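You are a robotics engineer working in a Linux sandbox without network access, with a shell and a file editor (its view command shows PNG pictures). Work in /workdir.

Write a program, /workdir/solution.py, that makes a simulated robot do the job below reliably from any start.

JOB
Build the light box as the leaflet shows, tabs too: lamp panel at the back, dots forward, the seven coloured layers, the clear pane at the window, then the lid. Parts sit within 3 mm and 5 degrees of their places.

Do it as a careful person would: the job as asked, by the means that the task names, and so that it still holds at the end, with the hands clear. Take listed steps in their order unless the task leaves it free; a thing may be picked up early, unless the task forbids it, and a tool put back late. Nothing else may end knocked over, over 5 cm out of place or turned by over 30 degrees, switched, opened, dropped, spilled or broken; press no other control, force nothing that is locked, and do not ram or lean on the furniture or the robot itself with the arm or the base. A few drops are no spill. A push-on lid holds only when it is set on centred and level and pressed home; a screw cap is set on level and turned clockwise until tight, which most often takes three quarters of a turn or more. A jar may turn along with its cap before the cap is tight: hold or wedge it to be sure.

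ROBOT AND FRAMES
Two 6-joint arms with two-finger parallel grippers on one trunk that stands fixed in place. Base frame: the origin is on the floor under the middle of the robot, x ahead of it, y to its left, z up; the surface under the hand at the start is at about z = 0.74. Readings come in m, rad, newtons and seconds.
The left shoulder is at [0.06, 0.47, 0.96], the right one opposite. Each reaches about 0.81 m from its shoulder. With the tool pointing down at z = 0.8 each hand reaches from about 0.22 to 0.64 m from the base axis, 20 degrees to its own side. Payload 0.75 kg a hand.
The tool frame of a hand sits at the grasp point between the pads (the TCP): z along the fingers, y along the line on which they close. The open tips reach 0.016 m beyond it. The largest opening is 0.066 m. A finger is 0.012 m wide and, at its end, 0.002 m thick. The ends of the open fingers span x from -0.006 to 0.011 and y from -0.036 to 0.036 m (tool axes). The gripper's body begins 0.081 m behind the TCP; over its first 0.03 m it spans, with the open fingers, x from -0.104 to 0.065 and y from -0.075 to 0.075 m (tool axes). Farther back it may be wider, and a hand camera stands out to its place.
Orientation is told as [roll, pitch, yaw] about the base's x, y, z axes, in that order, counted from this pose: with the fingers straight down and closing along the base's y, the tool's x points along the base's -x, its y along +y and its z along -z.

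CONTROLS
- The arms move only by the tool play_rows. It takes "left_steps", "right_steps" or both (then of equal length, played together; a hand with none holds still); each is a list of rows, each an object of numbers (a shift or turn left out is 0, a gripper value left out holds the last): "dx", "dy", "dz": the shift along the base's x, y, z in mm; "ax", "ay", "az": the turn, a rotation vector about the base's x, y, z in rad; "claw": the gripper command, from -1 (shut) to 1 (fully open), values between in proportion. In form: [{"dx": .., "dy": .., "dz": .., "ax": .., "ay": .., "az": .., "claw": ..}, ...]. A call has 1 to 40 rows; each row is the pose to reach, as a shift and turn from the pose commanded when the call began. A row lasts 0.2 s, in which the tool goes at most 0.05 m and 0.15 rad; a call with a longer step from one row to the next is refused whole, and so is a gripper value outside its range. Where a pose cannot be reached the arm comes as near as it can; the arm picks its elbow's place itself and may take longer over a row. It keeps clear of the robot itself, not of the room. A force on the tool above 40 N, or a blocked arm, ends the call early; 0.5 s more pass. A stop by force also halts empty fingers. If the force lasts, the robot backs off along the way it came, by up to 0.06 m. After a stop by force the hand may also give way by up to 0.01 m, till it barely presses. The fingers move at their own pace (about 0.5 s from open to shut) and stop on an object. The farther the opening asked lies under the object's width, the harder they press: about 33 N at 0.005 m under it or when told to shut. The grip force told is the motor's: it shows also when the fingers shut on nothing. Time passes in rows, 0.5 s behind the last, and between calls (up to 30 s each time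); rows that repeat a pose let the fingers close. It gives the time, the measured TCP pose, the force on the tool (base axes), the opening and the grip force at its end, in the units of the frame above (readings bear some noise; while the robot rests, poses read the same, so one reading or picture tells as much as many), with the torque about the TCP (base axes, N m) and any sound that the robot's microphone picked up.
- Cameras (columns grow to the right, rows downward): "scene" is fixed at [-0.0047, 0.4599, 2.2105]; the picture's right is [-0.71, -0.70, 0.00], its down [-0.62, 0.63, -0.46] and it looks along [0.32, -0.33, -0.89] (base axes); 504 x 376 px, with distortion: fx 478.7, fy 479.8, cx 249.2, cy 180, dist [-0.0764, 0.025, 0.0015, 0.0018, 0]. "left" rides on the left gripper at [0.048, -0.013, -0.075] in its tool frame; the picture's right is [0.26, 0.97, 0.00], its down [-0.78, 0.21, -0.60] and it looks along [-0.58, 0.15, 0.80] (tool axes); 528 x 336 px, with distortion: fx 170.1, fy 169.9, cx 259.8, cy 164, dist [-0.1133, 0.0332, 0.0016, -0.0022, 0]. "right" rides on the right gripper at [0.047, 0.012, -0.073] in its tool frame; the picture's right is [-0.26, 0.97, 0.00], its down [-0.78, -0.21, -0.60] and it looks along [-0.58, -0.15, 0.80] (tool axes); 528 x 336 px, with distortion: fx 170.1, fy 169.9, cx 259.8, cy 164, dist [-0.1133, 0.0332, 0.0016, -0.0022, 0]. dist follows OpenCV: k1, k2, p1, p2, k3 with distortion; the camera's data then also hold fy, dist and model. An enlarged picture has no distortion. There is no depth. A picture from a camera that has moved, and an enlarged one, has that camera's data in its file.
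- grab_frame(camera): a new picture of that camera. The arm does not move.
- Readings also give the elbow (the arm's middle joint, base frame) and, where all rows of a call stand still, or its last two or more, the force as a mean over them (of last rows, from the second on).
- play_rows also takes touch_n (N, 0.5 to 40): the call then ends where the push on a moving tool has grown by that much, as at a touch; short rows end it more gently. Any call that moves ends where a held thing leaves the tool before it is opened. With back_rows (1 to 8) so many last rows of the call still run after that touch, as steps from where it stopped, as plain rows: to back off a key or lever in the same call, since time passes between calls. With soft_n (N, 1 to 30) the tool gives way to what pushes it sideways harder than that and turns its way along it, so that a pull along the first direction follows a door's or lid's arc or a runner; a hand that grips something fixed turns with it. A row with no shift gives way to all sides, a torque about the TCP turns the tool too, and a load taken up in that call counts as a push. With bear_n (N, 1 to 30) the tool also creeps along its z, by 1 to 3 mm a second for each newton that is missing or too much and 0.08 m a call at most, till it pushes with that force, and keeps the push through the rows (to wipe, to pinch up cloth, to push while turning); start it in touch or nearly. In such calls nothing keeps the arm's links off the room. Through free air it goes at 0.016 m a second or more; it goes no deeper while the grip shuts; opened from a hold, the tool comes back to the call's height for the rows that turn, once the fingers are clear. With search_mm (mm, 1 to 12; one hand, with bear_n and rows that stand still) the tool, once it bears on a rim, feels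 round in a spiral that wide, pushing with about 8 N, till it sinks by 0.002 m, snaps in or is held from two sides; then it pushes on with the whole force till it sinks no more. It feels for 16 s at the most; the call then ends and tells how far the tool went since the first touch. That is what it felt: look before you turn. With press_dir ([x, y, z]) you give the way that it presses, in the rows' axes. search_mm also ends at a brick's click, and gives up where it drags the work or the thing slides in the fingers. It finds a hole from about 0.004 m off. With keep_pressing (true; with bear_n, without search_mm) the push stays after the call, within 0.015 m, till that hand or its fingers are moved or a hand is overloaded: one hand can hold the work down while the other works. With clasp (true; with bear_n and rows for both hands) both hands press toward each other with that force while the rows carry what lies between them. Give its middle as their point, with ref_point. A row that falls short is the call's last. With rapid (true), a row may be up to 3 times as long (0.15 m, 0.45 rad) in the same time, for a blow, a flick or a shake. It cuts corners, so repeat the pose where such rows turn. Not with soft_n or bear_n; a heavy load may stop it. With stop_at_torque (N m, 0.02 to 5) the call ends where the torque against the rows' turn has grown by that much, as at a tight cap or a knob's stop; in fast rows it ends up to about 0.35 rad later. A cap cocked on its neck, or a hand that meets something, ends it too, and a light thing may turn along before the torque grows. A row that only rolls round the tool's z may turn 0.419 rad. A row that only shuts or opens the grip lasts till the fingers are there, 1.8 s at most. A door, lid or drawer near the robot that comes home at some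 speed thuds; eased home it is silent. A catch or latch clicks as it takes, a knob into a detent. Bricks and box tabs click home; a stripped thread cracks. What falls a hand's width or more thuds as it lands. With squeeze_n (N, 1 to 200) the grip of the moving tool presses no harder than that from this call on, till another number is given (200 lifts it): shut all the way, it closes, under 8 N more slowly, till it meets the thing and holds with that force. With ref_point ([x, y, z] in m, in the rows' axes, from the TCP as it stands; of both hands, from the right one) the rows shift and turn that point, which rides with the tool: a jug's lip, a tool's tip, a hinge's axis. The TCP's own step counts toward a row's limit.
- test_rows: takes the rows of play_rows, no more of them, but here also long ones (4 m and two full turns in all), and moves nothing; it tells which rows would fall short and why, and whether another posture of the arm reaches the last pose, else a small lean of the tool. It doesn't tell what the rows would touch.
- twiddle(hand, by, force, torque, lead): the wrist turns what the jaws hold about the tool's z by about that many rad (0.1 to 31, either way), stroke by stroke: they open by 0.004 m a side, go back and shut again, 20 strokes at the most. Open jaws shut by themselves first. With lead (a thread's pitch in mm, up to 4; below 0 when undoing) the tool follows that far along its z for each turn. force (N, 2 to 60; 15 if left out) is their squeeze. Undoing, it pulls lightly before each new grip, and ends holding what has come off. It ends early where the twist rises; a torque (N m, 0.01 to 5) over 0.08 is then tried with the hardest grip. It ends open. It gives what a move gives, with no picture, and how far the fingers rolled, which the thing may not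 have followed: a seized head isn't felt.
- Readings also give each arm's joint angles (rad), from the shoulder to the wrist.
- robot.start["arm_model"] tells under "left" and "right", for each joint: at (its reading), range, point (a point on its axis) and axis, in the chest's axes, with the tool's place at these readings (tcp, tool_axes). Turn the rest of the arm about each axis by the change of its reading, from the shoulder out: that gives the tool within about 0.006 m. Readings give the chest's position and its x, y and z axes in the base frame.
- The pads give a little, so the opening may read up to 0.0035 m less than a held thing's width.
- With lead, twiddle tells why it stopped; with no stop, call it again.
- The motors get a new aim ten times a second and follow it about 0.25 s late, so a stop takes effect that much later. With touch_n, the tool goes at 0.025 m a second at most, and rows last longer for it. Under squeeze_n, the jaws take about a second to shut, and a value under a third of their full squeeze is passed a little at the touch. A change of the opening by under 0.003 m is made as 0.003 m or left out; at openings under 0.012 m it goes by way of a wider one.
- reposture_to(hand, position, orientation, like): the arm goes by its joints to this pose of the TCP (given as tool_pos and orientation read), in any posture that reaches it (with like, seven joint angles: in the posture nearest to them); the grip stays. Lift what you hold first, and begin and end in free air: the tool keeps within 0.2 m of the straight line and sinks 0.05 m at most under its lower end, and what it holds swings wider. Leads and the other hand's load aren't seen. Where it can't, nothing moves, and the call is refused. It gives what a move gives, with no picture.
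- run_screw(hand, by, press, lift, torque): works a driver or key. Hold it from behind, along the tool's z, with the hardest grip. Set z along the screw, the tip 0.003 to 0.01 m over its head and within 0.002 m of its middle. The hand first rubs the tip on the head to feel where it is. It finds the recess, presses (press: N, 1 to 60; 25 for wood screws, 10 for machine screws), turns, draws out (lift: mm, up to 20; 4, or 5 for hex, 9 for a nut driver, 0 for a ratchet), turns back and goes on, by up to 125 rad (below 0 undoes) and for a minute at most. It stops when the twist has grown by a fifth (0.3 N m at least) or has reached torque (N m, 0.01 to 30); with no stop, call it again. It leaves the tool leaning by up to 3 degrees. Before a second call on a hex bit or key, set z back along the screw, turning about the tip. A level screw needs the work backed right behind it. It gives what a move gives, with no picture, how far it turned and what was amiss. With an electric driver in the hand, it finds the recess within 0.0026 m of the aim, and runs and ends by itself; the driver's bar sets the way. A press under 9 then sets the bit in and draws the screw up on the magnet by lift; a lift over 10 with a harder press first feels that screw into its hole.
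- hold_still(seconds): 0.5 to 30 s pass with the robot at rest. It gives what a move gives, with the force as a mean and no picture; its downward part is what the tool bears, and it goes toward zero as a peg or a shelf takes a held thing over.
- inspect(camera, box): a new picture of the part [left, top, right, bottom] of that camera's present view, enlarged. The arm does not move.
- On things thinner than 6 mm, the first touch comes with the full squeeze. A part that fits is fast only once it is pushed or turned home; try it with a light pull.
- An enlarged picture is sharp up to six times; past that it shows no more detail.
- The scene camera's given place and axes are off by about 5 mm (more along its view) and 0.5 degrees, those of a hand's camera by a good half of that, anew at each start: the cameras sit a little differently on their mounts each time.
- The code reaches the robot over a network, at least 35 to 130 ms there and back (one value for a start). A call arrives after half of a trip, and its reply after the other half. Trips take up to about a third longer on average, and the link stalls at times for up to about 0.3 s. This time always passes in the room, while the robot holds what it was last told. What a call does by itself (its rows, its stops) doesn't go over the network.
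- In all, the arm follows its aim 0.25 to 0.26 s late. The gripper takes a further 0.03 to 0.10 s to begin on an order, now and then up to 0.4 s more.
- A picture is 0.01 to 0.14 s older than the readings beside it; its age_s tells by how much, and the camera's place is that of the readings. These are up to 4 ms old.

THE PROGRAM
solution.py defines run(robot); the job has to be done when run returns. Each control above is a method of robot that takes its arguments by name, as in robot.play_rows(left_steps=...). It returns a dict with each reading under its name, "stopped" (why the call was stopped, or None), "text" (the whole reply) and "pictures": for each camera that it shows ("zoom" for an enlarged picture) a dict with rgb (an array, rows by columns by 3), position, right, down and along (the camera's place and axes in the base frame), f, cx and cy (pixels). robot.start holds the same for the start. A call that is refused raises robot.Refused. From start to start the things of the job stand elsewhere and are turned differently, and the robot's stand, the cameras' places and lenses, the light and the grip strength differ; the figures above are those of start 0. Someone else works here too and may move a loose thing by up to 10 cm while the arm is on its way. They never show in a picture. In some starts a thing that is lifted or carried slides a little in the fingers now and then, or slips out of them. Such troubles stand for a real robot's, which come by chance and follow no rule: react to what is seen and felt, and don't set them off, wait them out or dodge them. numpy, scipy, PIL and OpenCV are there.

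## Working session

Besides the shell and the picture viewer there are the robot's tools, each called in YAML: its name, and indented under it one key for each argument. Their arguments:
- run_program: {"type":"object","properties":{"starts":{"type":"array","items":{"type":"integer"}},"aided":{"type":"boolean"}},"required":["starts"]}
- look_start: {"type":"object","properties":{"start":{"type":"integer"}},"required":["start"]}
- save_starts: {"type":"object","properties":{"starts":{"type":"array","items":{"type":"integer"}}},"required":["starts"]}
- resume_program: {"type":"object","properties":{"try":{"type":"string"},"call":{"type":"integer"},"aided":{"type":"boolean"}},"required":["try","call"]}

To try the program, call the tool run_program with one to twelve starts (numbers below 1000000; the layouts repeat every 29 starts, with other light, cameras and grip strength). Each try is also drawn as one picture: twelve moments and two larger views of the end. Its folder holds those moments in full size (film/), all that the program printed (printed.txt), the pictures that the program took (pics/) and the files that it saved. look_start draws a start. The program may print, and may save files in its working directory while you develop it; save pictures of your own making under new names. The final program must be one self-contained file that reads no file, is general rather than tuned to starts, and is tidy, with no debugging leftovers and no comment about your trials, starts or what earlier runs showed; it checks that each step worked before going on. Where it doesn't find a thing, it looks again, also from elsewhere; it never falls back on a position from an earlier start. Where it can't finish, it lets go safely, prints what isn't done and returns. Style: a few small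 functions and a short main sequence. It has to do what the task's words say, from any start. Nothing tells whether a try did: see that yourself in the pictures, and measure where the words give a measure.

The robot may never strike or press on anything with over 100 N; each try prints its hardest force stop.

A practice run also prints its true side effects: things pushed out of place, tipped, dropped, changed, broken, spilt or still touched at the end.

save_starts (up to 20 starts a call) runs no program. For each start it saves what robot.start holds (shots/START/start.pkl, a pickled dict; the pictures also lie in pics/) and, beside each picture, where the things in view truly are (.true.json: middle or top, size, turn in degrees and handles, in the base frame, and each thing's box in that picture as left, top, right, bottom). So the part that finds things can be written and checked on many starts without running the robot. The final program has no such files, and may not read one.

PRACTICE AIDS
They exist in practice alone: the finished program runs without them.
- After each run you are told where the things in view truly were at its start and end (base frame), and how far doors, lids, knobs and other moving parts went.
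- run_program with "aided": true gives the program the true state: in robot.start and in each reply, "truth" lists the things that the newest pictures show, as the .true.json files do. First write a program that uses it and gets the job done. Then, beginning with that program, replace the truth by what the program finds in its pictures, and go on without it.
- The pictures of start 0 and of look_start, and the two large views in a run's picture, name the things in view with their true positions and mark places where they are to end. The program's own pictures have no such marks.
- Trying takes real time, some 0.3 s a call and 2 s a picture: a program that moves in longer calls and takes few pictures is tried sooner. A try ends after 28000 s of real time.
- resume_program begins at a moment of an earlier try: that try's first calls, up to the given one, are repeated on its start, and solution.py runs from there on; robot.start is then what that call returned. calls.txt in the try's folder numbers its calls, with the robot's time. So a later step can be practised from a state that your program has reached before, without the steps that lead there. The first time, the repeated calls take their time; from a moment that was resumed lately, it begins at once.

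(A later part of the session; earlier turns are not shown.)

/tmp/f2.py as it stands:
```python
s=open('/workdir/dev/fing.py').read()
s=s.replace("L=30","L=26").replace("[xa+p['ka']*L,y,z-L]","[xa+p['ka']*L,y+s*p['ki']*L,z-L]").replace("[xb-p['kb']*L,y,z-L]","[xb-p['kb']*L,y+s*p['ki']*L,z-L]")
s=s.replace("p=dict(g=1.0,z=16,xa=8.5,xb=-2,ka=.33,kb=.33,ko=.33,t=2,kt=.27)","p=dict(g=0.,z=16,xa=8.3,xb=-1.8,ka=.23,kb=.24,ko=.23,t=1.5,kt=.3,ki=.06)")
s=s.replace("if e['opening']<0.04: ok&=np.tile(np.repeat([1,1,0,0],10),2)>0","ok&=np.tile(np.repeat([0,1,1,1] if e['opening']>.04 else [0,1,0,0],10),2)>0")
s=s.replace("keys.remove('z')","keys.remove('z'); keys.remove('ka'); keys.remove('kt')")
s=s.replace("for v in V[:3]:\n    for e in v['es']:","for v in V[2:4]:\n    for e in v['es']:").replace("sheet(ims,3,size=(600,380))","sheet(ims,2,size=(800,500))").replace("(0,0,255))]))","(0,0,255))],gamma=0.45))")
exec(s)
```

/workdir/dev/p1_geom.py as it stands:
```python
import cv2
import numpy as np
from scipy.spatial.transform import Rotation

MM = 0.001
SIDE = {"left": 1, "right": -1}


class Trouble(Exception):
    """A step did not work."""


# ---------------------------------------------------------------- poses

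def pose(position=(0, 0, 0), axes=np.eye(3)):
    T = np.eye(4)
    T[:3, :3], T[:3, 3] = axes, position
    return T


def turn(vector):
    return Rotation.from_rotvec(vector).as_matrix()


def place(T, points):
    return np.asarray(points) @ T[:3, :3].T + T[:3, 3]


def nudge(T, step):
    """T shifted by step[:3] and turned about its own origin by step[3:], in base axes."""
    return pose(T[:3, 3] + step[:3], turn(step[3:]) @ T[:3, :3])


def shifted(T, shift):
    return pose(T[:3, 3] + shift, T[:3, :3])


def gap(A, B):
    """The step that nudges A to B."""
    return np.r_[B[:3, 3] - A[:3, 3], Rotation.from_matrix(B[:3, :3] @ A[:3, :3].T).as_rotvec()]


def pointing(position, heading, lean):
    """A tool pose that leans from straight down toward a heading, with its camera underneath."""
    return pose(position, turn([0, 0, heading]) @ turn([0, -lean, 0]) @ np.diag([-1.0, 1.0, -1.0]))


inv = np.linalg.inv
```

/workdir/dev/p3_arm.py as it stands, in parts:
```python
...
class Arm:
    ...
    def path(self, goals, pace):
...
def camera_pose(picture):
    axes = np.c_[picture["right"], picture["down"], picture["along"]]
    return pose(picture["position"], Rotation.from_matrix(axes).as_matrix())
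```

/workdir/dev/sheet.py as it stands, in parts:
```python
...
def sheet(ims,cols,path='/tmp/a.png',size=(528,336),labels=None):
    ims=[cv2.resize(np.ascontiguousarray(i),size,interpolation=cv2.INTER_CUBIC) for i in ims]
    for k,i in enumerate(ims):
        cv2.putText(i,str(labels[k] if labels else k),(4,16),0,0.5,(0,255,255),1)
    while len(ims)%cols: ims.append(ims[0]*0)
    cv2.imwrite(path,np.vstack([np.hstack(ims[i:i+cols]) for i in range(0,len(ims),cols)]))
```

View /tmp/a.png

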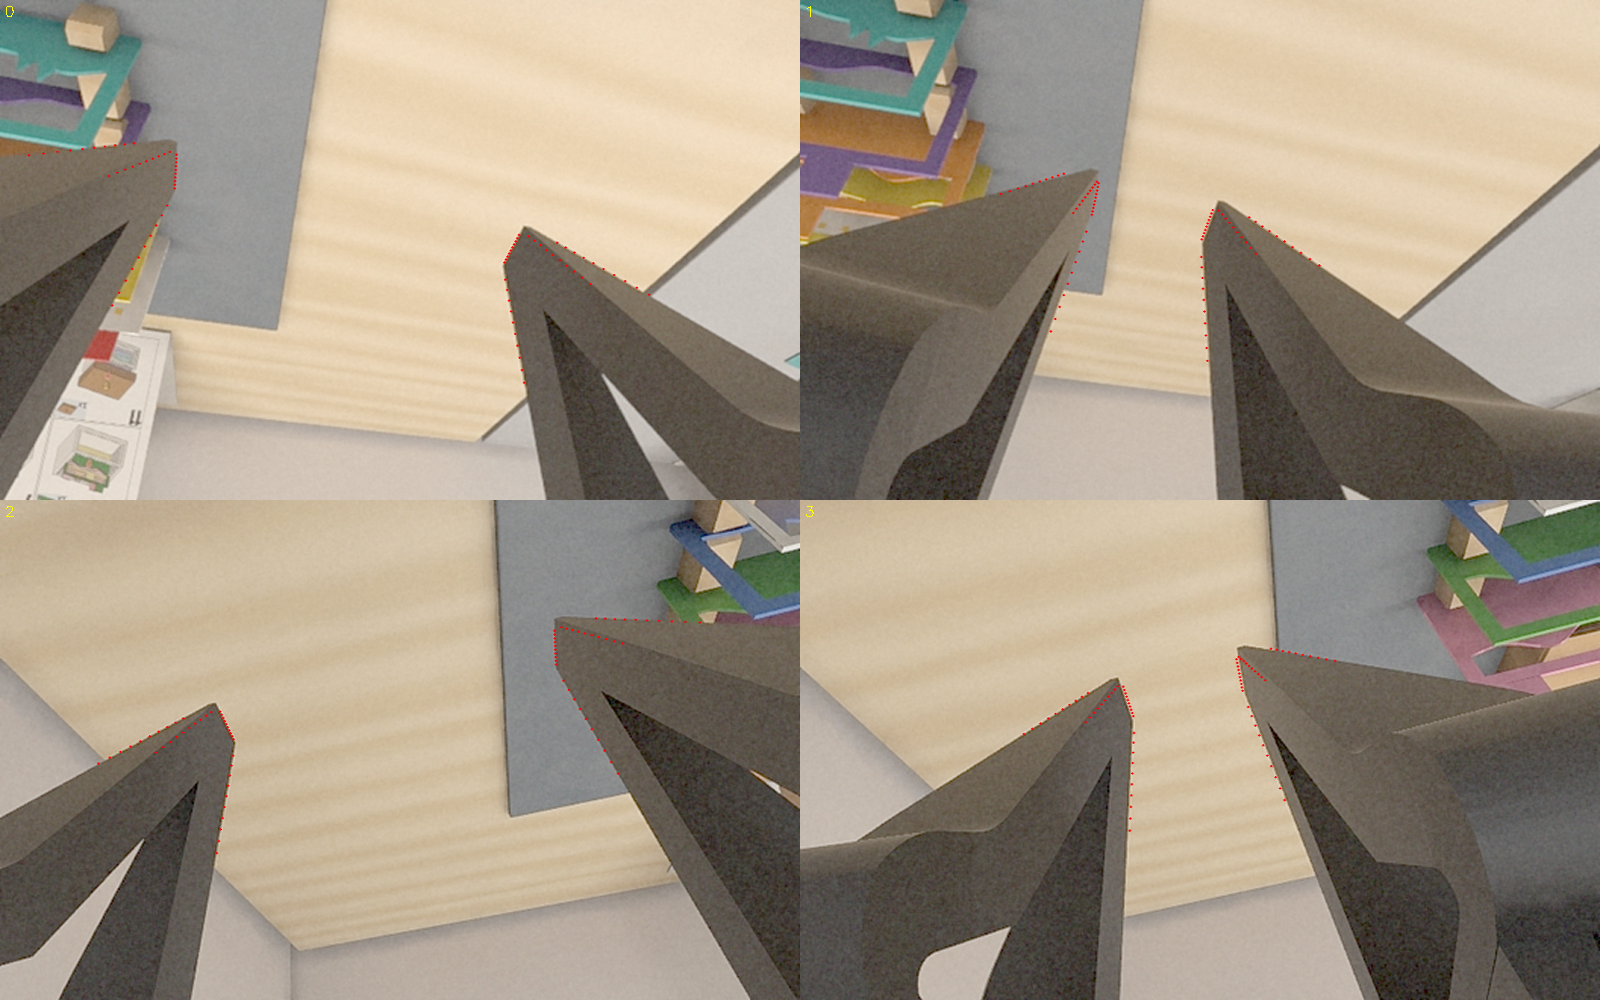

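```bash
cd /workdir; sed -i "s/\[0,1,0,0\],10/[0,1,1,1],10/; s/ keys.remove('kt')//; s/xa=8.3,xb=-1.8,ka=.23,kb=.24,ko=.23,t=1.5,kt=.3,ki=.06/xa=7.6,xb=-1.1,ka=.23,kb=.37,ko=.25,t=3,kt=.3,ki=.1/; s/keys.remove('ka');/keys.remove('ka')/" /tmp/f2.py; python /tmp/f2.py
```

```text
8 0.21 {'g': -0.099, 'z': 16.0, 'xa': 7.689, 'xb': -1.957, 'ka': 0.23, 'kb': 0.372, 'ko': 0.21, 't': 2.613, 'kt': 0.408, 'ki': 0.105}
5 0.2 {'g': -0.1, 'z': 16.0, 'xa': 7.72, 'xb': -1.952, 'ka': 0.23, 'kb': 0.369, 'ko': 0.2, 't': 2.51, 'kt': 0.44, 'ki': 0.104}
4 0.19 {'g': -0.098, 'z': 16.0, 'xa': 7.715, 'xb': -1.953, 'ka': 0.23, 'kb': 0.369, 'ko': 0.2, 't': 2.511, 'kt': 0.44, 'ki': 0.104}
3 0.19 {'g': -0.093, 'z': 16.0, 'xa': 7.711, 'xb': -1.961, 'ka': 0.23, 'kb': 0.368, 'ko': 0.2, 't': 2.503, 'kt': 0.44, 'ki': 0.103}
2 0.18 {'g': -0.086, 'z': 16.0, 'xa': 7.706, 'xb': -1.977, 'ka': 0.23, 'kb': 0.367, 'ko': 0.2, 't': 2.477, 'kt': 0.441, 'ki': 0.103}
2 0.18 {'g': -0.085, 'z': 16.0, 'xa': 7.702, 'xb': -1.978, 'ka': 0.23, 'kb': 0.367, 'ko': 0.2, 't': 2.483, 'kt': 0.441, 'ki': 0.103}
[[-4.3  7.3  2.   0.5 -3.   0.2 -1.7  0.6 -1.7 -1.4  0.1  1.4]
 [ 3.   1.7  2.2 -4.9  0.7  3.4  0.8  0.7  0.6 -2.2  0.3  3.2]
 [ 3.6 -7.6  2.2 -2.7  3.2  0.3  0.6  0.9 -4.5  0.8 -1.7 -2.3]]
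[[-0.4  0.  -0.3  0.1 -0.1 -0.7 -0.4 -0.1 -0.2 -0.1 -0.  -0.2]
 [-0.1  0.3 -0.   0.4 -0.2 -0.1 -0.3  0.   0.1 -0.3 -0.2 -0.4]
 [ 0.1  0.4 -0.1  0.1  0.1  0.2  0.2  0.   0.2 -0.3  0.2  0.1]]
```

```bash
cd /workdir; cat > dev/p2_sight.py <<'E'


# ---------------------------------------------------------------- things and pictures

class Thing:
    """A rigid thing, posed in the frame of its carrier. Its boxes and lines are given in mm."""

    def __init__(self, name, boxes=(), lines=(), local=np.eye(4), carrier=None):
        self.name, self.local, self.carrier = name, local, carrier
        self.boxes = np.reshape(boxes, (-1, 3, 2)) * MM
        points, ways = along(np.reshape(lines, (-1, 2, 3)) * MM)
        self.points, self.ways = (np.r_[a, b] for a, b in zip(creases(self.boxes), (points, ways)))

    @property
    def pose(self):
        return self.local if self.carrier is None else self.carrier.pose @ self.local

    def hand_to(self, carrier):
        self.local, self.carrier = self.pose if carrier is None else inv(carrier.pose) @ self.pose, carrier

    def rides_on(self, other):
        return self is other or self.carrier is not None and self.carrier.rides_on(other)

    def hides(self, points, eye):
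        if not len(self.boxes):
            return np.zeros(len(points), bool)
        home = inv(self.pose)
        points = place(home, points).astype(np.float32)
        rays = (place(home, eye) - points + 1e-9).astype(np.float32)
        enter, leave = np.float32(0), np.float32(1)
        for k in range(3):
            a, b = ((np.float32(self.boxes[:, k, end] + margin) - points[:, k, None]) / rays[:, k, None]
                    for end, margin in ((0, 3e-5), (1, -3e-5)))
            enter, leave = np.maximum(enter, np.minimum(a, b)), np.minimum(leave, np.maximum(a, b))
        return (leave > enter).any(1)


def along(lines, step=2.5 * MM):
    """Points spread over lines, and the lines' ways there."""
    points, ways = [np.empty((0, 3))], [np.empty((0, 3))]
    for a, b in lines:
        length = np.linalg.norm(b - a)
        n = int(length / step + 0.05)
        points.append(a + np.outer(np.arange(n) + 0.5, b - a) / max(n, 1))
        ways.append(np.tile((b - a) / length, (n, 1)))
    return np.concatenate(points), np.concatenate(ways)


def creases(boxes):
    """Points on those edges of boxes that are edges of their union, too."""
    corners = np.array(list(product((0, 1), repeat=3)))
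    points, ways = along([box[range(3), [a, b]] for box in boxes for a in corners for b in corners
                          if (b >= a).all() and (b - a).sum() == 1])
    around = points[:, None, None] + (corners[:, None] - 0.5) * 2e-4
    filled = ((around > boxes[..., 0]) & (around < boxes[..., 1])).all(3).any(2).sum(1)
    keep = (filled == 2) | (filled == 6)
    return points[keep], ways[keep]


class View:
    """An enlarged picture, with the thing that stands for its camera."""

    def __init__(self, picture, camera):
        self.camera, self.f, self.centre = camera, picture["f"], np.array([picture["cx"], picture["cy"]])
        rgb = picture["rgb"].astype(np.float32)
        self.rgb = cv2.GaussianBlur(rgb * np.float32(200 / max(np.percentile(rgb.max(2), 97), 90)), (0, 0), 0.7)
        self.size = np.array(rgb.shape[1::-1])

    def project(self, points):
        seen = place(inv(self.camera.pose), points)
        return seen[..., :2] / np.maximum(seen[..., 2:], 1e-3) * self.f + self.centre

    def shows(self, points, things):
        pixels = self.project(points)
        shown = ((pixels > 3) & (pixels < self.size - 4)).all(1)
        for thing in things:
            shown[shown] = ~thing.hides(points[shown], self.camera.pose[:3, 3])
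        return shown

    def outline(self, things, blinds):
        """The things' edge points that this view should show: owners, points and ways, in their own frames."""
        found = []
        for thing in things:
            points = place(thing.pose, thing.points)
            index = np.flatnonzero(self.shows(points, things + blinds))
            index = np.random.default_rng(0).permutation(index)
            cells = np.c_[self.project(points[index]) // 6, np.abs(thing.ways[index]).argmax(1)]
            index = index[np.unique(cells, axis=0, return_index=True)[1]]
            found.append((thing, thing.points[index], thing.ways[index]))
        return found

    def linearise(self, outline, loose):
        """Where the outline's points fall, their normals, and how they shift as the loose things are nudged."""
        points = np.concatenate([place(thing.pose, p) for thing, p, _ in outline])
        ways = np.concatenate([w @ thing.pose[:3, :3].T for thing, _, w in outline])
        axes, seen = self.camera.pose[:3, :3], place(inv(self.camera.pose), points)
        slopes = (axes.T[:2] - (seen[:, :2] / seen[:, 2:])[..., None] * axes[:, 2]) * self.f / seen[:, 2:, None]
        normals = np.einsum("nij,nj->ni", slopes, ways)[:, ::-1] * [-1, 1]
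        blocks = []
        for mover in loose:
            share = np.concatenate([np.full(len(p), int(thing.rides_on(mover)) - self.camera.rides_on(mover))
                                    for thing, p, _ in outline])
            base = mover.pose[:3, :3] @ mover.local[:3, :3].T
            swing = np.cross((points - mover.pose[:3, 3])[:, None], slopes)
            blocks.append(share[:, None, None] * np.concatenate([slopes @ base, swing @ base], 2))
        return self.project(points), normals / np.linalg.norm(normals, axis=1)[:, None], np.concatenate(blocks, 2)

    @cached_property
    def distances(self):
        """For twelve directions, each pixel's distance from the nearest edge that runs that way."""
        smooth = cv2.GaussianBlur(self.rgb, (0, 0), 0.7)
        gx, gy = cv2.Sobel(smooth, cv2.CV_32F, 1, 0), cv2.Sobel(smooth, cv2.CV_32F, 0, 1)
        best = (gx ** 2 + gy ** 2).argmax(2)[..., None]
        gx, gy = (np.take_along_axis(g, best, 2)[..., 0] for g in (gx, gy))
        edges = cv2.Canny(gx.astype(np.int16), gy.astype(np.int16), 18, 40, L2gradient=True) > 0
        sector = np.arctan2(gy, gx) * 12 / np.pi
        maps = [cv2.distanceTransform(np.uint8(~edges | (np.abs((sector - k + 6) % 12 - 6) > 0.95)), cv2.DIST_L2, 3)
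                for k in range(12)]
        return np.pad(maps, ((0, 0), (1, 1), (1, 1)), constant_values=5)

    def offsets(self, pixels, normals, reach):
        """How far along its normal the nearest clear edge lies from each pixel; nan where there is none."""
        steps = np.arange(-reach - 1, reach + 1.1, 0.5)
        profile = 0
        for k in range(-2, 3):
            at = np.float32((pixels + k * normals[:, ::-1] * [-1, 1])[:, None] + steps[:, None] * normals[:, None])
            profile = profile + cv2.remap(self.rgb, at, None, cv2.INTER_LINEAR, borderMode=cv2.BORDER_REPLICATE) / 5
        slope = np.linalg.norm(profile[:, 2:] - profile[:, :-2], axis=2)
        before, here, after, steps = slope[:, :-2], slope[:, 1:-1], slope[:, 2:], steps[2:-2]
        merit = ((here >= before) & (here > after) & (here > 6)) * np.minimum(here, 25) * np.exp(-(steps / reach) ** 2)
        exact = steps + 0.25 * (before - after) / np.minimum(before - 2 * here + after, -1e-6)
        return np.where(merit.any(1), exact[range(len(pixels)), merit.argmax(1)], np.nan)


def doubt(shift, tilt):
    """A matrix that turns unit noise into likely nudges of so many mm and degrees."""
    return np.diag(np.r_[np.broadcast_to(shift, 3) * MM, np.radians(np.broadcast_to(tilt, 3))])


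def seek(views, things, mover, spread, blinds=()):
    """Nudge the mover, anywhere within its doubt, so that the things' edges best meet those of the pictures."""
    rng, parts = np.random.default_rng(0), []
    for view in views:
        pixels, normals, shifts = view.linearise(view.outline(things, list(blinds)), [mover])
        some = rng.permutation(np.flatnonzero(np.abs(shifts).sum((1, 2))))[:300]
        sector = np.round(np.arctan2(normals[some, 1], normals[some, 0]) * 12 / np.pi).astype(int) % 12
        parts.append((view, np.float32(pixels[some] + 1.5), sector, np.float32(shifts[some] @ spread)))
    shifts = np.concatenate([part[3] for part in parts]).reshape(-1, spread.shape[1])
    if len(shifts) < 20:
        return
    gains, modes = np.linalg.eigh(shifts.T @ shifts / len(shifts))
    gains, best = np.sqrt(np.maximum(gains, 1e-6)), np.zeros((1, len(gains)))
    for width in (100, 12, 6, 3, 1.5, 0.7):
        steps = rng.normal(size=(2500, len(gains))) * np.minimum(min(1.2, 0.2 * width), width / gains)
        trials = np.r_[best, best[rng.integers(len(best), size=len(steps))] + steps @ modes.T]
        cost = 0.012 * (trials ** 2).sum(1)
        for view, pixels, sector, shift in parts:
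            x, y = ((pixels[:, k] + np.float32(trials) @ shift[:, k].T).astype(np.int32).clip(0, view.size[k] + 1)
                    for k in (0, 1))
            cost += np.minimum(view.distances[sector, y, x], min(2 + width, 14)).sum(1) * 2 / len(shifts)
        best = trials[np.argsort(cost)[:int(min(10 + 4 * width, 60))]]
    mover.local = nudge(mover.local, spread @ best[0])


def refine(views, things, spreads, blinds=(), priors=None):
    """Fit the poses of the loose things to the pictures' edges, each within its doubt of its prior pose."""
    priors = {**{mover: mover.local for mover in spreads}, **(priors or {})}
    stiffness = block_diag(*(inv(s @ s.T + 1e-10 * np.eye(6)) for s in spreads.values()))
    for reach in (4, 3, 2, 2):
        if reach != 2:
            outlines = [view.outline(things, list(blinds)) for view in views]
        rows, misses = [np.empty((0, len(stiffness)))], [np.empty(0)]
        for view, outline in zip(views, outlines):
            pixels, normals, shifts = view.linearise(outline, spreads)
            if len(pixels):
                offsets = view.offsets(pixels, normals, reach)
                rows.append(np.einsum("ni,nij->nj", normals, shifts)[np.isfinite(offsets)])
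                misses.append(offsets[np.isfinite(offsets)])
        rows, misses, step = np.concatenate(rows), np.concatenate(misses), np.zeros(len(stiffness))
        pull = stiffness @ np.concatenate([gap(mover.local, priors[mover]) for mover in spreads])
        for _ in range(4):
            weighed = rows.T * 0.5 / (1 + ((misses - rows @ step) / (0.3 * reach)) ** 2)
            step = np.linalg.solve(weighed @ rows + stiffness, weighed @ misses + pull)
        for mover, part in zip(spreads, step.reshape(-1, 6)):
            mover.local = nudge(mover.local, part)


def support(view, thing, blinds=()):
    """The share of the thing's edges that the picture shows where they should be."""
    pixels, normals, _ = view.linearise(view.outline([thing], list(blinds)), [thing])
    return np.sum(np.abs(view.offsets(pixels, normals, 2)) < 1) / max(len(pixels), 25) if len(pixels) else 0.0


def locate(views, things, mover, spread, blinds=()):
    prior = mover.local
    seek(views, things, mover, spread, blinds)
    refine(views, things, {mover: spread}, blinds, {mover: prior})
E
cat > dev/p2_kit.py <<'E'


# ---------------------------------------------------------------- the kit (mm)

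BOARD = 0.748                                             # height of the board that the kit stands on, m
RIM, FLOOR, PITCH = 93, 4, 11                             # the frame's top, its floor, and from slot to slot
LEAFLET = [("lamp panel", 42), ("pink layer", -42), ("orange layer", -14), ("yellow layer", 14),
           ("green layer", 42), ("teal layer", -42), ("blue layer", -14), ("purple layer", 14),
           ("clear pane", 42)]                            # from the back to the window, with each tab's place


def mirrored(x, y, z):
    return [(x, y, z), (x, (-y[1], -y[0]), z)]


def frame_model():
    inside = (-65.6, 65.6)
    boxes = mirrored((-57, 57), (65.6, 72.5), (0, RIM)) + [
        ((52, 57), inside, (0, RIM)), ((-57, -52), inside, (84.3, RIM)), ((-57, -52), inside, (0, 13.5)),
        ((-52, 52), inside, (0, FLOOR))]
    for x in (np.arange(10) - 4.5) * PITCH:
        boxes += mirrored((max(x - 3.9, -52), min(x + 3.9, 52)), (59.6, 65.6), (FLOOR, 88))
        boxes += mirrored((x - 1.5, x + 1.5), (59.6, 65.6), (RIM - 1, RIM))
    return Thing("frame", boxes)


def card_model(name, tab):
    bar = {"lamp panel": 0, "clear pane": 5}.get(name, 8)
    y, z, low = 65 - bar, 85 - bar, 5 if name == "clear pane" else 62
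    window = [[(-1, -y, z), (-1, y, z)], [(-1, y, low), (-1, y, z)], [(-1, -y, low), (-1, -y, z)]]
    card = Thing(name, [((-1, 1), (-65, 65), (0, 85)), ((-1, 1), (tab - 11, tab + 11), (85, 107))],
                 window if bar else [])
    card.tab = tab
    return card


def lid_model():
    ring = [(10 * np.cos(a), 10 * np.sin(a), 57) for a in np.linspace(0, 2 * np.pi, 17)]
    return Thing("lid", [((-62, 62), (-77.5, 77.5), (0, 37))], list(zip(ring, ring[1:])))


def fingertip_model(opening):
    lines = np.array([[(7.7, -0.1, 16), (-2, -0.1, 16)], [(-2, -0.1, 16), (-11.5, 2.6, -10)],
                      [(7.7, 2.4, 16), (12.9, 13.9, -10)]]) + [0, opening / MM / 2, 0]
    return Thing("fingertips", lines=np.r_[lines, lines * [1, -1, 1]])


def finger_boxes(opening):
    """Stepped boxes round the fingers: what they hide from a camera."""
    boxes, y = [], opening / MM / 2
    for z in (6, -4, -16, -30, -50):
        back = 16 - z
        boxes += mirrored((-3 - 0.37 * back, 9 + 0.25 * back), (y, y + 4 + 0.5 * back), (z, min(z + 20, 17)))
    return np.array(boxes) * MM
E
sed -i 's/^import cv2$/from functools import cached_property\nfrom itertools import product\n\nimport cv2/; s/^from scipy.spatial.transform import Rotation/from scipy.linalg import block_diag\nfrom scipy.spatial.transform import Rotation/' dev/p1_geom.py
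cat > dev/dbg.py <<'E'
import cv2,numpy as np
def ov(view,things,blinds=(),k=2):
    im=cv2.resize(np.uint8(255*(np.clip(view.rgb[:,:,::-1],0,255)/255.)**.7),None,fx=k,fy=k,interpolation=cv2.INTER_CUBIC)
    o=view.outline(list(things),list(blinds)); u,n,_=view.linearise(o,[things[0]])
    if len(u):
        off=view.offsets(u,n,2)
        for x,f in zip(u,off):
            cv2.circle(im,tuple(np.round(((x+.5)*k-.5)*16).astype(int)),20,(0,255,0) if abs(f)<1 else (0,0,255),-1,cv2.LINE_AA,4)
    return im
E
cat dev/p1_geom.py dev/p2_sight.py dev/p2_kit.py dev/p3_arm.py > /tmp/S.py
cat > /tmp/t1.py <<'E'
import sys,glob,pickle,time; sys.path[:0]=['/tmp','/workdir/dev']
from S import *; from dbg import ov; from sheet import sheet
np.set_printoptions(precision=1,suppress=True,linewidth=170)
ims=[]; cols={}
for f in sorted(glob.glob('/workdir/runs/008_*/log.pkl'))+['/workdir/runs/007_start2/log.pkl']:
    st,L=pickle.load(open(f,'rb')); tr={t['name']:t for t in st['truth']}
    def tp(key): t=[v for k,v in tr.items() if all(w in k for w in key.split())][0]; return np.r_[t['centre'][:2],BOARD],t
    cam=Thing('scene',local=camera_pose(L[1]['pic'])); V=[View(e['pic'],cam) for e in L[1:5]]
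    fr=frame_model(); fr.local=pose(tp('frame')[0]); t0=time.time(); F0=fr.local
    locate(V[:1],[fr],fr,doubt([15,15,0],[0,0,3])); refine(V[:1],[fr],{fr:doubt([15,15,0],[0,0,3]),cam:doubt([5,5,9],.5)})
    print(f[-20:],'frame',gap(F0,fr.local)*1000,'cam',gap(camera_pose(L[1]['pic']),cam.local)*1000,round(support(V[0],fr),2),round(time.time()-t0,2))
    M=fr.local@inv(F0); cards=[card_model(*c) for c in LEAFLET]
    for c in cards: c.local=M@pose(tp(c.name)[0]); c.p0=c.local
    t0=time.time()
    for c in cards: locate(V[1:3],[c],c,doubt([3,3,.3],[.2,2,1]),[k for k in cards if k is not c])
    for c in cards: print('   ',c.name[:6],gap(c.p0,c.local)*1000,[round(support(v,c,cards),2) for v in V[1:3]]) if f[-14:-8] in('start0','tart13') else 0
    lid=lid_model(); p,t=tp('wooden lid'); lid.local=M@pose(p,turn([0,0,np.radians(t['yaw']+90)])); l0=lid.local
    locate(V[3:],[lid],lid,doubt([3,3,0],[0,0,2]),cards); print('    lid',gap(l0,lid.local)*1000,round(support(V[3],lid,cards),2),round(time.time()-t0,2))
    if len(ims)<4: ims+=[ov(v,[fr,lid]+cards) for v in V]
    for c in cards+[lid,fr]:
        P=place(c.pose,np.array([[-1,c.tab+a,z] for a in (-5,0,5) for z in (90,96,102)])*MM if c in cards else np.array([[a,b,37 if c is lid else 4] for a in (-40,40) for b in (-40,40)])*MM)
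        v=V[3] if c is lid else V[0] if c is fr else V[1] if c.pose[1,3]>fr.pose[1,3] else V[2]
        u=v.project(P).round().astype(int); cols.setdefault(c.name,[]).append(np.median(v.rgb[u[:,1],u[:,0]],0))
for k,v in cols.items():
    v=np.array(v); print(k,v.mean(0),'R/G',np.log(v[:,0]/v[:,1])*10,'B/G',np.log(v[:,2]/v[:,1])*10,v.max(1).astype(int))
sheet(ims,2,size=(900,670))
E
python /tmp/t1.py
```

```text
s/008_start0/log.pkl frame [ 4.5 -1.1 -0.   0.  -0.   7.8] cam [ 0.3  0.1 12.4  1.1  4.3  0.5] 0.88 0.6
    lamp p [-1.   0.3  0.  -0.  26.5 -2.4] [np.float64(0.99), 0.0]
    pink l [-1.8  0.  -0.   0.  32.3 -0.3] [0.0, np.float64(0.86)]
    orange [-5.5  0.6 -0.   0.8 82.8 -0.6] [np.float64(0.92), 0.0]
    yellow [-3.3  0.5 -0.   0.2 52.9 -0.8] [np.float64(0.96), 0.0]
    green  [-2.  -0.  -0.   0.1 35.2 -0.7] [0.0, np.float64(0.84)]
    teal l [-4.9  0.6 -0.   0.5 74.3 -0.6] [np.float64(0.85), 0.0]
    blue l [-2.5  1.7 -0.  -0.  32.2 -3.6] [0.0, np.float64(0.79)]
    purple [-1.7  0.1 -0.  -0.2 37.7 -0.9] [np.float64(0.94), 0.0]
    clear  [-2.1  0.1 -0.  -0.3 37.  -0.2] [0.0, np.float64(0.67)]
    lid [-0.3  0.4 -0.   0.   0.   6.9] 0.99 1.35
/008_start12/log.pkl frame [-1.7  1.7  0.  -0.  -0.   2.3] cam [ 0.6 -1.2 -5.8  7.8  5.7  0.4] 0.79 0.39
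    lid [-0.3  0.4 -0.   0.   0.   6.4] 0.89 1.04
/008_start13/log.pkl frame [ 9.7 -5.4 -0.   0.  -0.  -9.3] cam [-0.1 -0.5  7.9  1.5  0.8 -0.2] 0.76 0.37
    lamp p [ 1.6  0.5  0.   0.4 -8.1  0.2] [np.float64(0.62), 0.0]
    pink l [-1.9  0.1 -0.   0.1 33.9  0.7] [0.0, np.float64(0.68)]
    orange [-2.  -0.6 -0.  -0.  34.5 -1.2] [np.float64(0.79), 0.0]
    yellow [-2.  -0.8 -0.  -0.5 34.1 -0.9] [np.float64(0.83), 0.0]
    green  [-1.9  0.2 -0.   0.1 32.9  0.1] [0.0, np.float64(0.79)]
    teal l [-2.  -0.3 -0.  -0.2 35.2 -1. ] [np.float64(0.75), 0.0]
    blue l [  2.9   0.8   0.    0.1 -32.   -2.6] [0.0, np.float64(0.81)]
    purple [-1.9 -0.2 -0.  -0.2 35.2 -1.5] [np.float64(0.87), 0.0]
    clear  [-2.5 -0.1 -0.   0.  40.9  2.5] [0.0, np.float64(0.91)]
    lid [ 0.1 -0.3 -0.  -0.   0.   1.8] 0.94 1.01
/008_start18/log.pkl frame [-1.6  0.   0.  -0.  -0.   5.7] cam [ 1.  -0.2 -1.9  1.3  7.9  0.2] 0.87 0.57
    lid [-0.3  0.3 -0.  -0.   0.   4. ] 0.88 0.62
s/008_start6/log.pkl frame [-9.   2.  -0.   0.  -0.  -3.7] cam [  0.1   1.1   7.8 -12.6   2.    0.5] 0.88 0.62
    lid [-0.4  0.3 -0.  -0.   0.  -4.5] 0.93 1.21
s/007_start2/log.pkl frame [ 4.1  2.5 -0.  -0.  -0.   5.2] cam [-0.1  0.1 14.2  3.6  1.  -0.1] 0.85 0.61
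    lid [-0.2  0.4 -0.   0.   0.  -1.5] 0.97 1.43
lamp panel [104.5  30.3  22.3] R/G [12.4 11.4 10.3 13.1 13.3 14.1] B/G [-4.3 -4.3 -0.2 -4.5 -0.9 -5.7] [106 108  94 107  98 111]
pink layer [115.4  57.6  70.5] R/G [6.7 6.5 6.8 7.5 7.3 7.1] B/G [2.1 2.1 2.5 2.  1.7 1.9] [118 121 105 117 108 120]
orange layer [112.4  54.5  17.3] R/G [7.3 6.7 6.9 7.7 7.3 7.7] B/G [-11.3 -10.4  -9.9 -14.3 -11.9 -12. ] [113 121 110 108 107 113]
yellow layer [116.4  87.1  16.5] R/G [2.9 2.4 2.5 3.2 3.3 3.2] B/G [-16.9 -15.8 -14.8 -18.  -18.1 -16.7] [115 122 110 115 117 117]
green layer [36.2 71.2 26.2] R/G [-7.  -7.  -6.8 -6.4 -6.9 -6.5] B/G [ -9.9  -9.3  -9.5 -10.5 -11.1  -9.9] [74 78 68 69 65 70]
teal layer [24.6 71.6 62.7] R/G [-11.  -11.2 -10.1 -10.5 -10.8 -10.6] B/G [-1.3 -1.2 -1.1 -1.7 -1.3 -1.4] [72 81 71 68 65 70]
blue layer [32.9 47.9 79.9] R/G [-4.  -3.9 -3.8 -3.7 -3.6 -3.4] B/G [5.3 5.3 5.1 5.1 4.9 5.1] [83 92 77 73 74 79]
purple layer [45.9 31.8 60.9] R/G [3.8 2.8 3.3 4.3 4.  4.1] B/G [6.7 6.1 6.3 6.7 6.7 6.5] [61 70 62 54 56 59]
clear pane [129.  119.4 104.1] R/G [0.8 0.3 0.6 1.  1.  0.9] B/G [-1.2 -1.2 -1.1 -1.8 -1.6 -1.4] [130 140 124 123 122 132]
lid [171.  119.4  72.7] R/G [3.7 3.2 3.2 4.  3.6 3.8] B/G [-5.1 -5.  -4.3 -5.3 -4.9 -5.3] [171 155 179 173 178 167]
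frame [141.2 132.1 119.3] R/G [0.6 0.2 0.6 1.1 0.7 0.8] B/G [-0.9 -0.8 -0.9 -1.3 -1.1 -1.1] [161 131 115 139 160 139]
```

View /tmp/a.png

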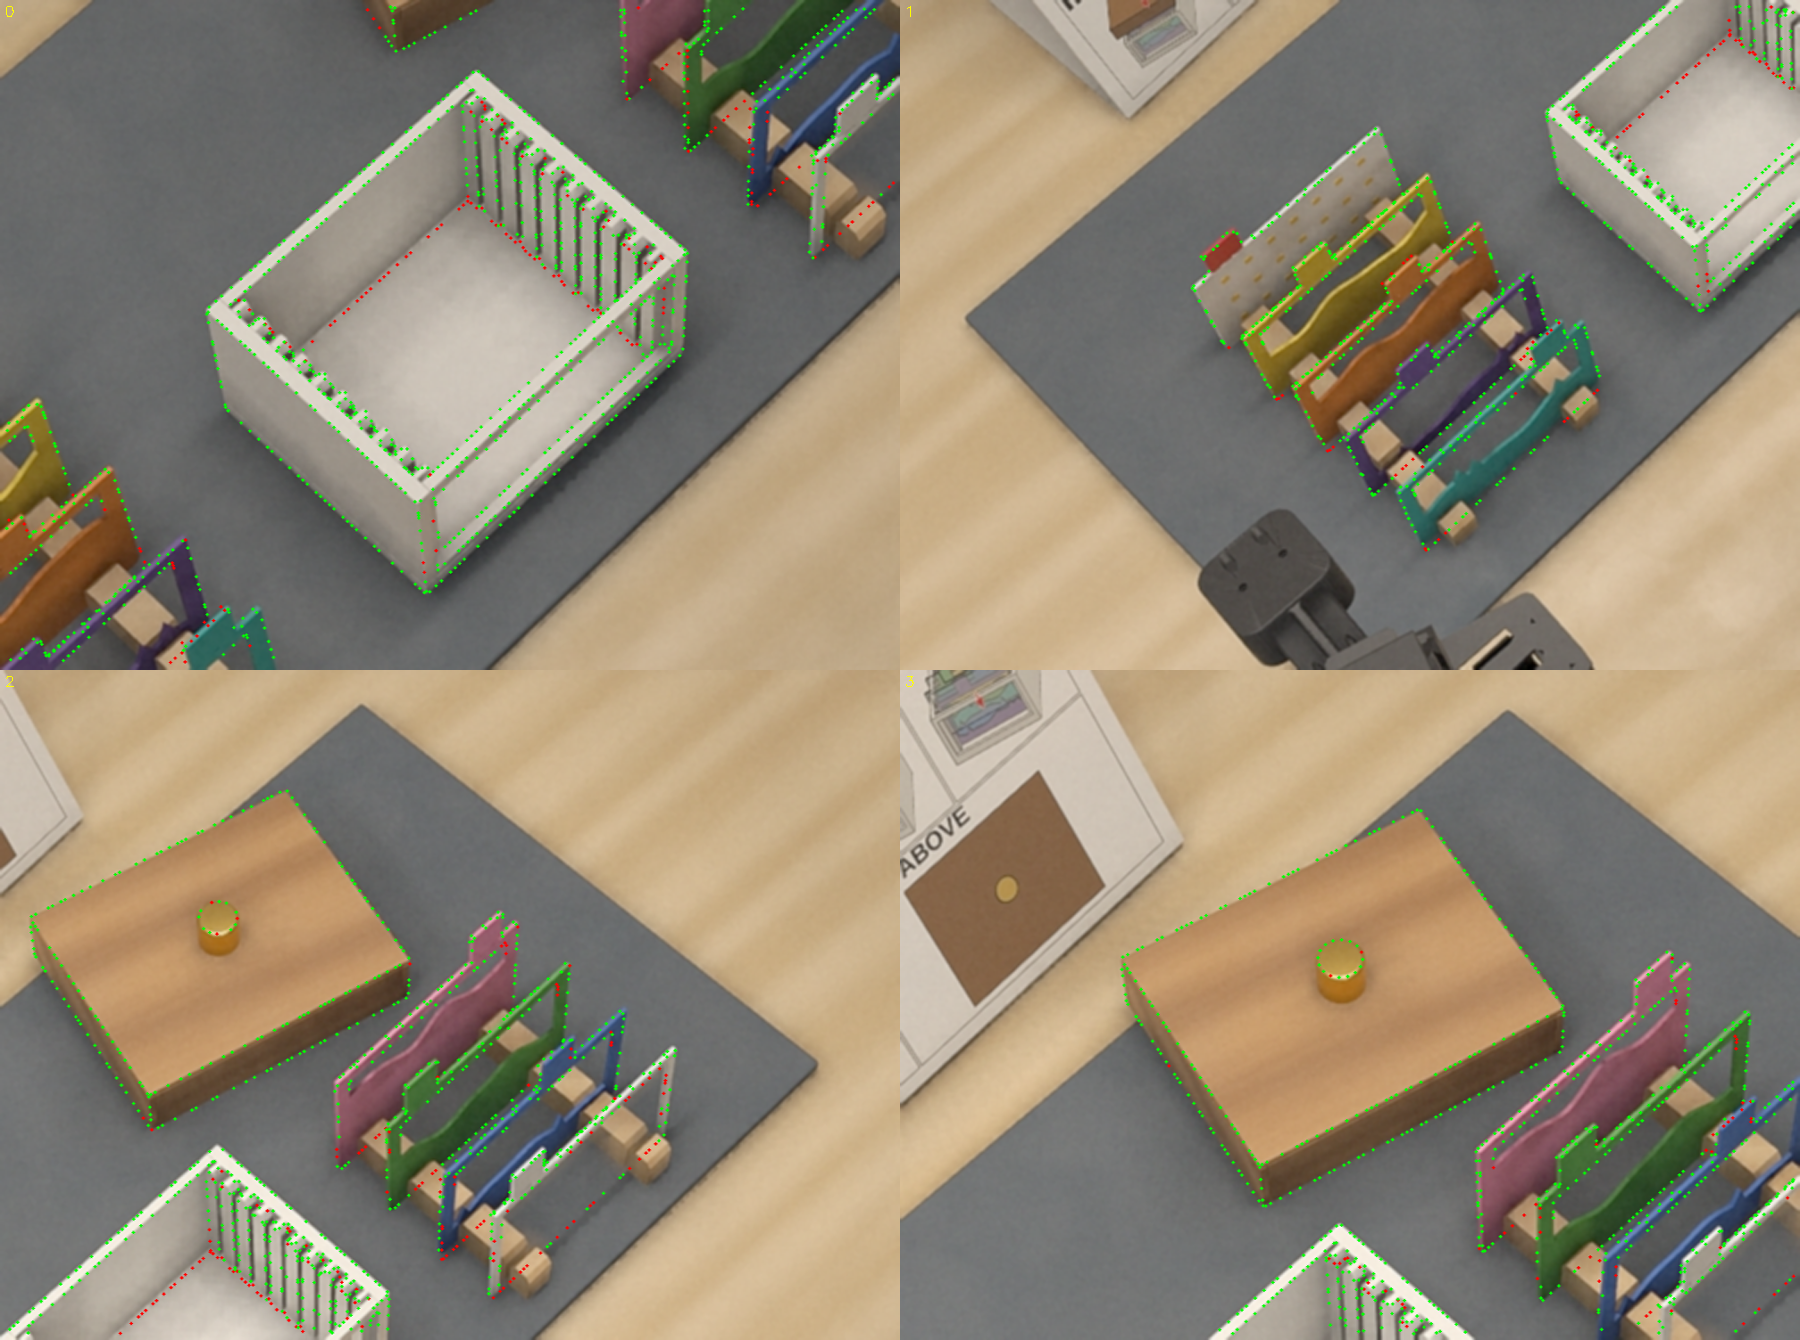

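```bash
cd /workdir; ls runs/008_start0 runs/008_start0/pics | head -24; head -c 600 runs/008_start0/calls.txt; python - <<'E'
import pickle,numpy as np
for n in range(20):
    s=pickle.load(open(f'/workdir/shots/{n}/start.pkl','rb')); p=s['pictures']['scene']
    print(n,np.round(p['position'],2),round(p['f']),np.round(s['left_tool_pos'],2),np.round(s['right_tool_pos'],2),np.round(s['chest position'],3))
print(s.keys(), p.keys())
E
```

```text
runs/008_start0:
calls.txt
film
film.png
log.pkl
pics
printed.txt
solution.py

runs/008_start0/pics:
000_left.json
000_left.png
000_right.json
000_right.png
000_scene.json
000_scene.png
004_scene.json
004_scene.png
005_zoom.json
005_zoom.png
006_zoom.json
006_zoom.png
007_zoom.json
007_zoom.png
1 2.8 s play_rows
2 5.2 s play_rows
3 5.3 s grab_frame
4 5.4 s inspect
5 5.5 s inspect
6 5.5 s inspect
7 5.6 s inspect
8 7.0 s play_rows
9 7.1 s inspect
10 9.9 s play_rows
11 10.9 s play_rows
12 11.0 s inspect
13 18.3 s play_rows
14 19.3 s play_rows
15 19.4 s inspect
16 24.7 s play_rows
17 24.8 s inspect
18 26.2 s play_rows
19 26.2 s inspect
20 29.5 s play_rows
21 30.5 s play_rows
22 30.6 s inspect
23 37.1 s play_rows
24 38.1 s play_rows
25 38.2 s inspect
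26 42.9 s play_rows
27 43.0 s inspect
0 [-0.    0.46  2.21] 479 [0.33 0.72 1.03] [ 0.32 -0.14  0.99] [ 0.   -0.    0.96]
1 [0.32 0.19 1.81] 426 [0.31 0.16 1.1 ] [ 0.33 -0.12  0.99] [-0.    0.    0.96]
2 [0.24 0.43 1.89] 479 [0.37 0.66 1.04] [ 0.39 -0.29  1.02] [-0.    0.    0.96]
3 [0.28 0.19 1.89] 470 [0.33 0.71 1.01] [ 0.31 -0.16  1.05] [-0.   -0.    0.96]
4 [0.21 0.26 1.87] 479 [0.33 0.72 0.98] [ 0.33 -0.14  0.99] [0.   0.   0.96]
5 [0.24 0.41 1.89] 479 [0.33 0.72 1.06] [ 0.33 -0.13  1.05] [ 0.   -0.    0.96]
6 [ 0.31 -0.17  1.78] 362 [0.37 0.19 1.03] [ 0.32 -0.15  1.03] [-0.   -0.    0.96]
7 [0.14 0.41 1.84] 479 [0.33 0.71 0.98] [ 0.33 -0.13  1.05] [-0.    0.    0.96]
8 [0.2  0.31 2.09] 479 [0.31 0.17 1.08] [ 0.31 -0.17  1.07] [-0.   -0.    0.96]
9 [0.24 0.39 1.92] 479 [0.33 0.71 0.98] [ 0.38 -0.18  0.99] [0.   0.   0.96]
10 [0.08 0.23 1.9 ] 394 [0.33 0.71 0.98] [ 0.32 -0.15  1.04] [-0.    0.    0.96]
11 [ 0.16 -0.19  2.11] 479 [0.26 0.12 1.1 ] [ 0.32 -0.14  0.99] [0.   0.   0.96]
12 [0.38 0.53 1.62] 452 [0.37 0.19 1.02] [ 0.33 -0.12  1.05] [ 0.   -0.    0.96]
13 [ 0.33 -0.46  1.66] 361 [0.33 0.71 1.02] [ 0.33 -0.13  0.99] [-0.   -0.    0.96]
14 [0.3  0.17 1.76] 456 [0.31 0.16 1.11] [ 0.38 -0.17  0.99] [0.   0.   0.96]
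15 [0.02 0.27 2.24] 479 [0.33 0.71 0.98] [ 0.31 -0.17  1.06] [-0.    0.    0.96]
16 [ 0.14 -0.34  1.74] 442 [0.33 0.71 0.98] [ 0.32 -0.14  1.02] [-0.    0.    0.96]
17 [0.3  0.24 1.75] 439 [0.38 0.17 0.99] [ 0.33 -0.13  0.99] [ 0.   -0.    0.96]
18 [0.21 0.07 1.89] 479 [0.37 0.66 0.98] [ 0.38 -0.31  1.06] [-0.   -0.    0.96]
19 [ 0.1  -0.31  1.75] 445 [0.33 0.72 1.  ] [ 0.33 -0.12  0.99] [0.   0.   0.96]
dict_keys(['stopped', 'text', 't', 'left_tool_pos', 'left_orientation', 'left_ft_force', 'left_wrist_torque', 'left_opening', 'left_grip_force', 'left_joint angles', 'left_elbow', 'right_tool_pos', 'right_orientation', 'right_ft_force', 'right_wrist_torque', 'right_opening', 'right_grip_force', 'right_joint angles', 'right_elbow', 'chest position', 'chest axes', 'pictures', 'arm_model']) dict_keys(['position', 'right', 'down', 'along', 'f', 'cx', 'cy', 'fy', 'dist', 'model', 'age_s', 'rgb'])
```

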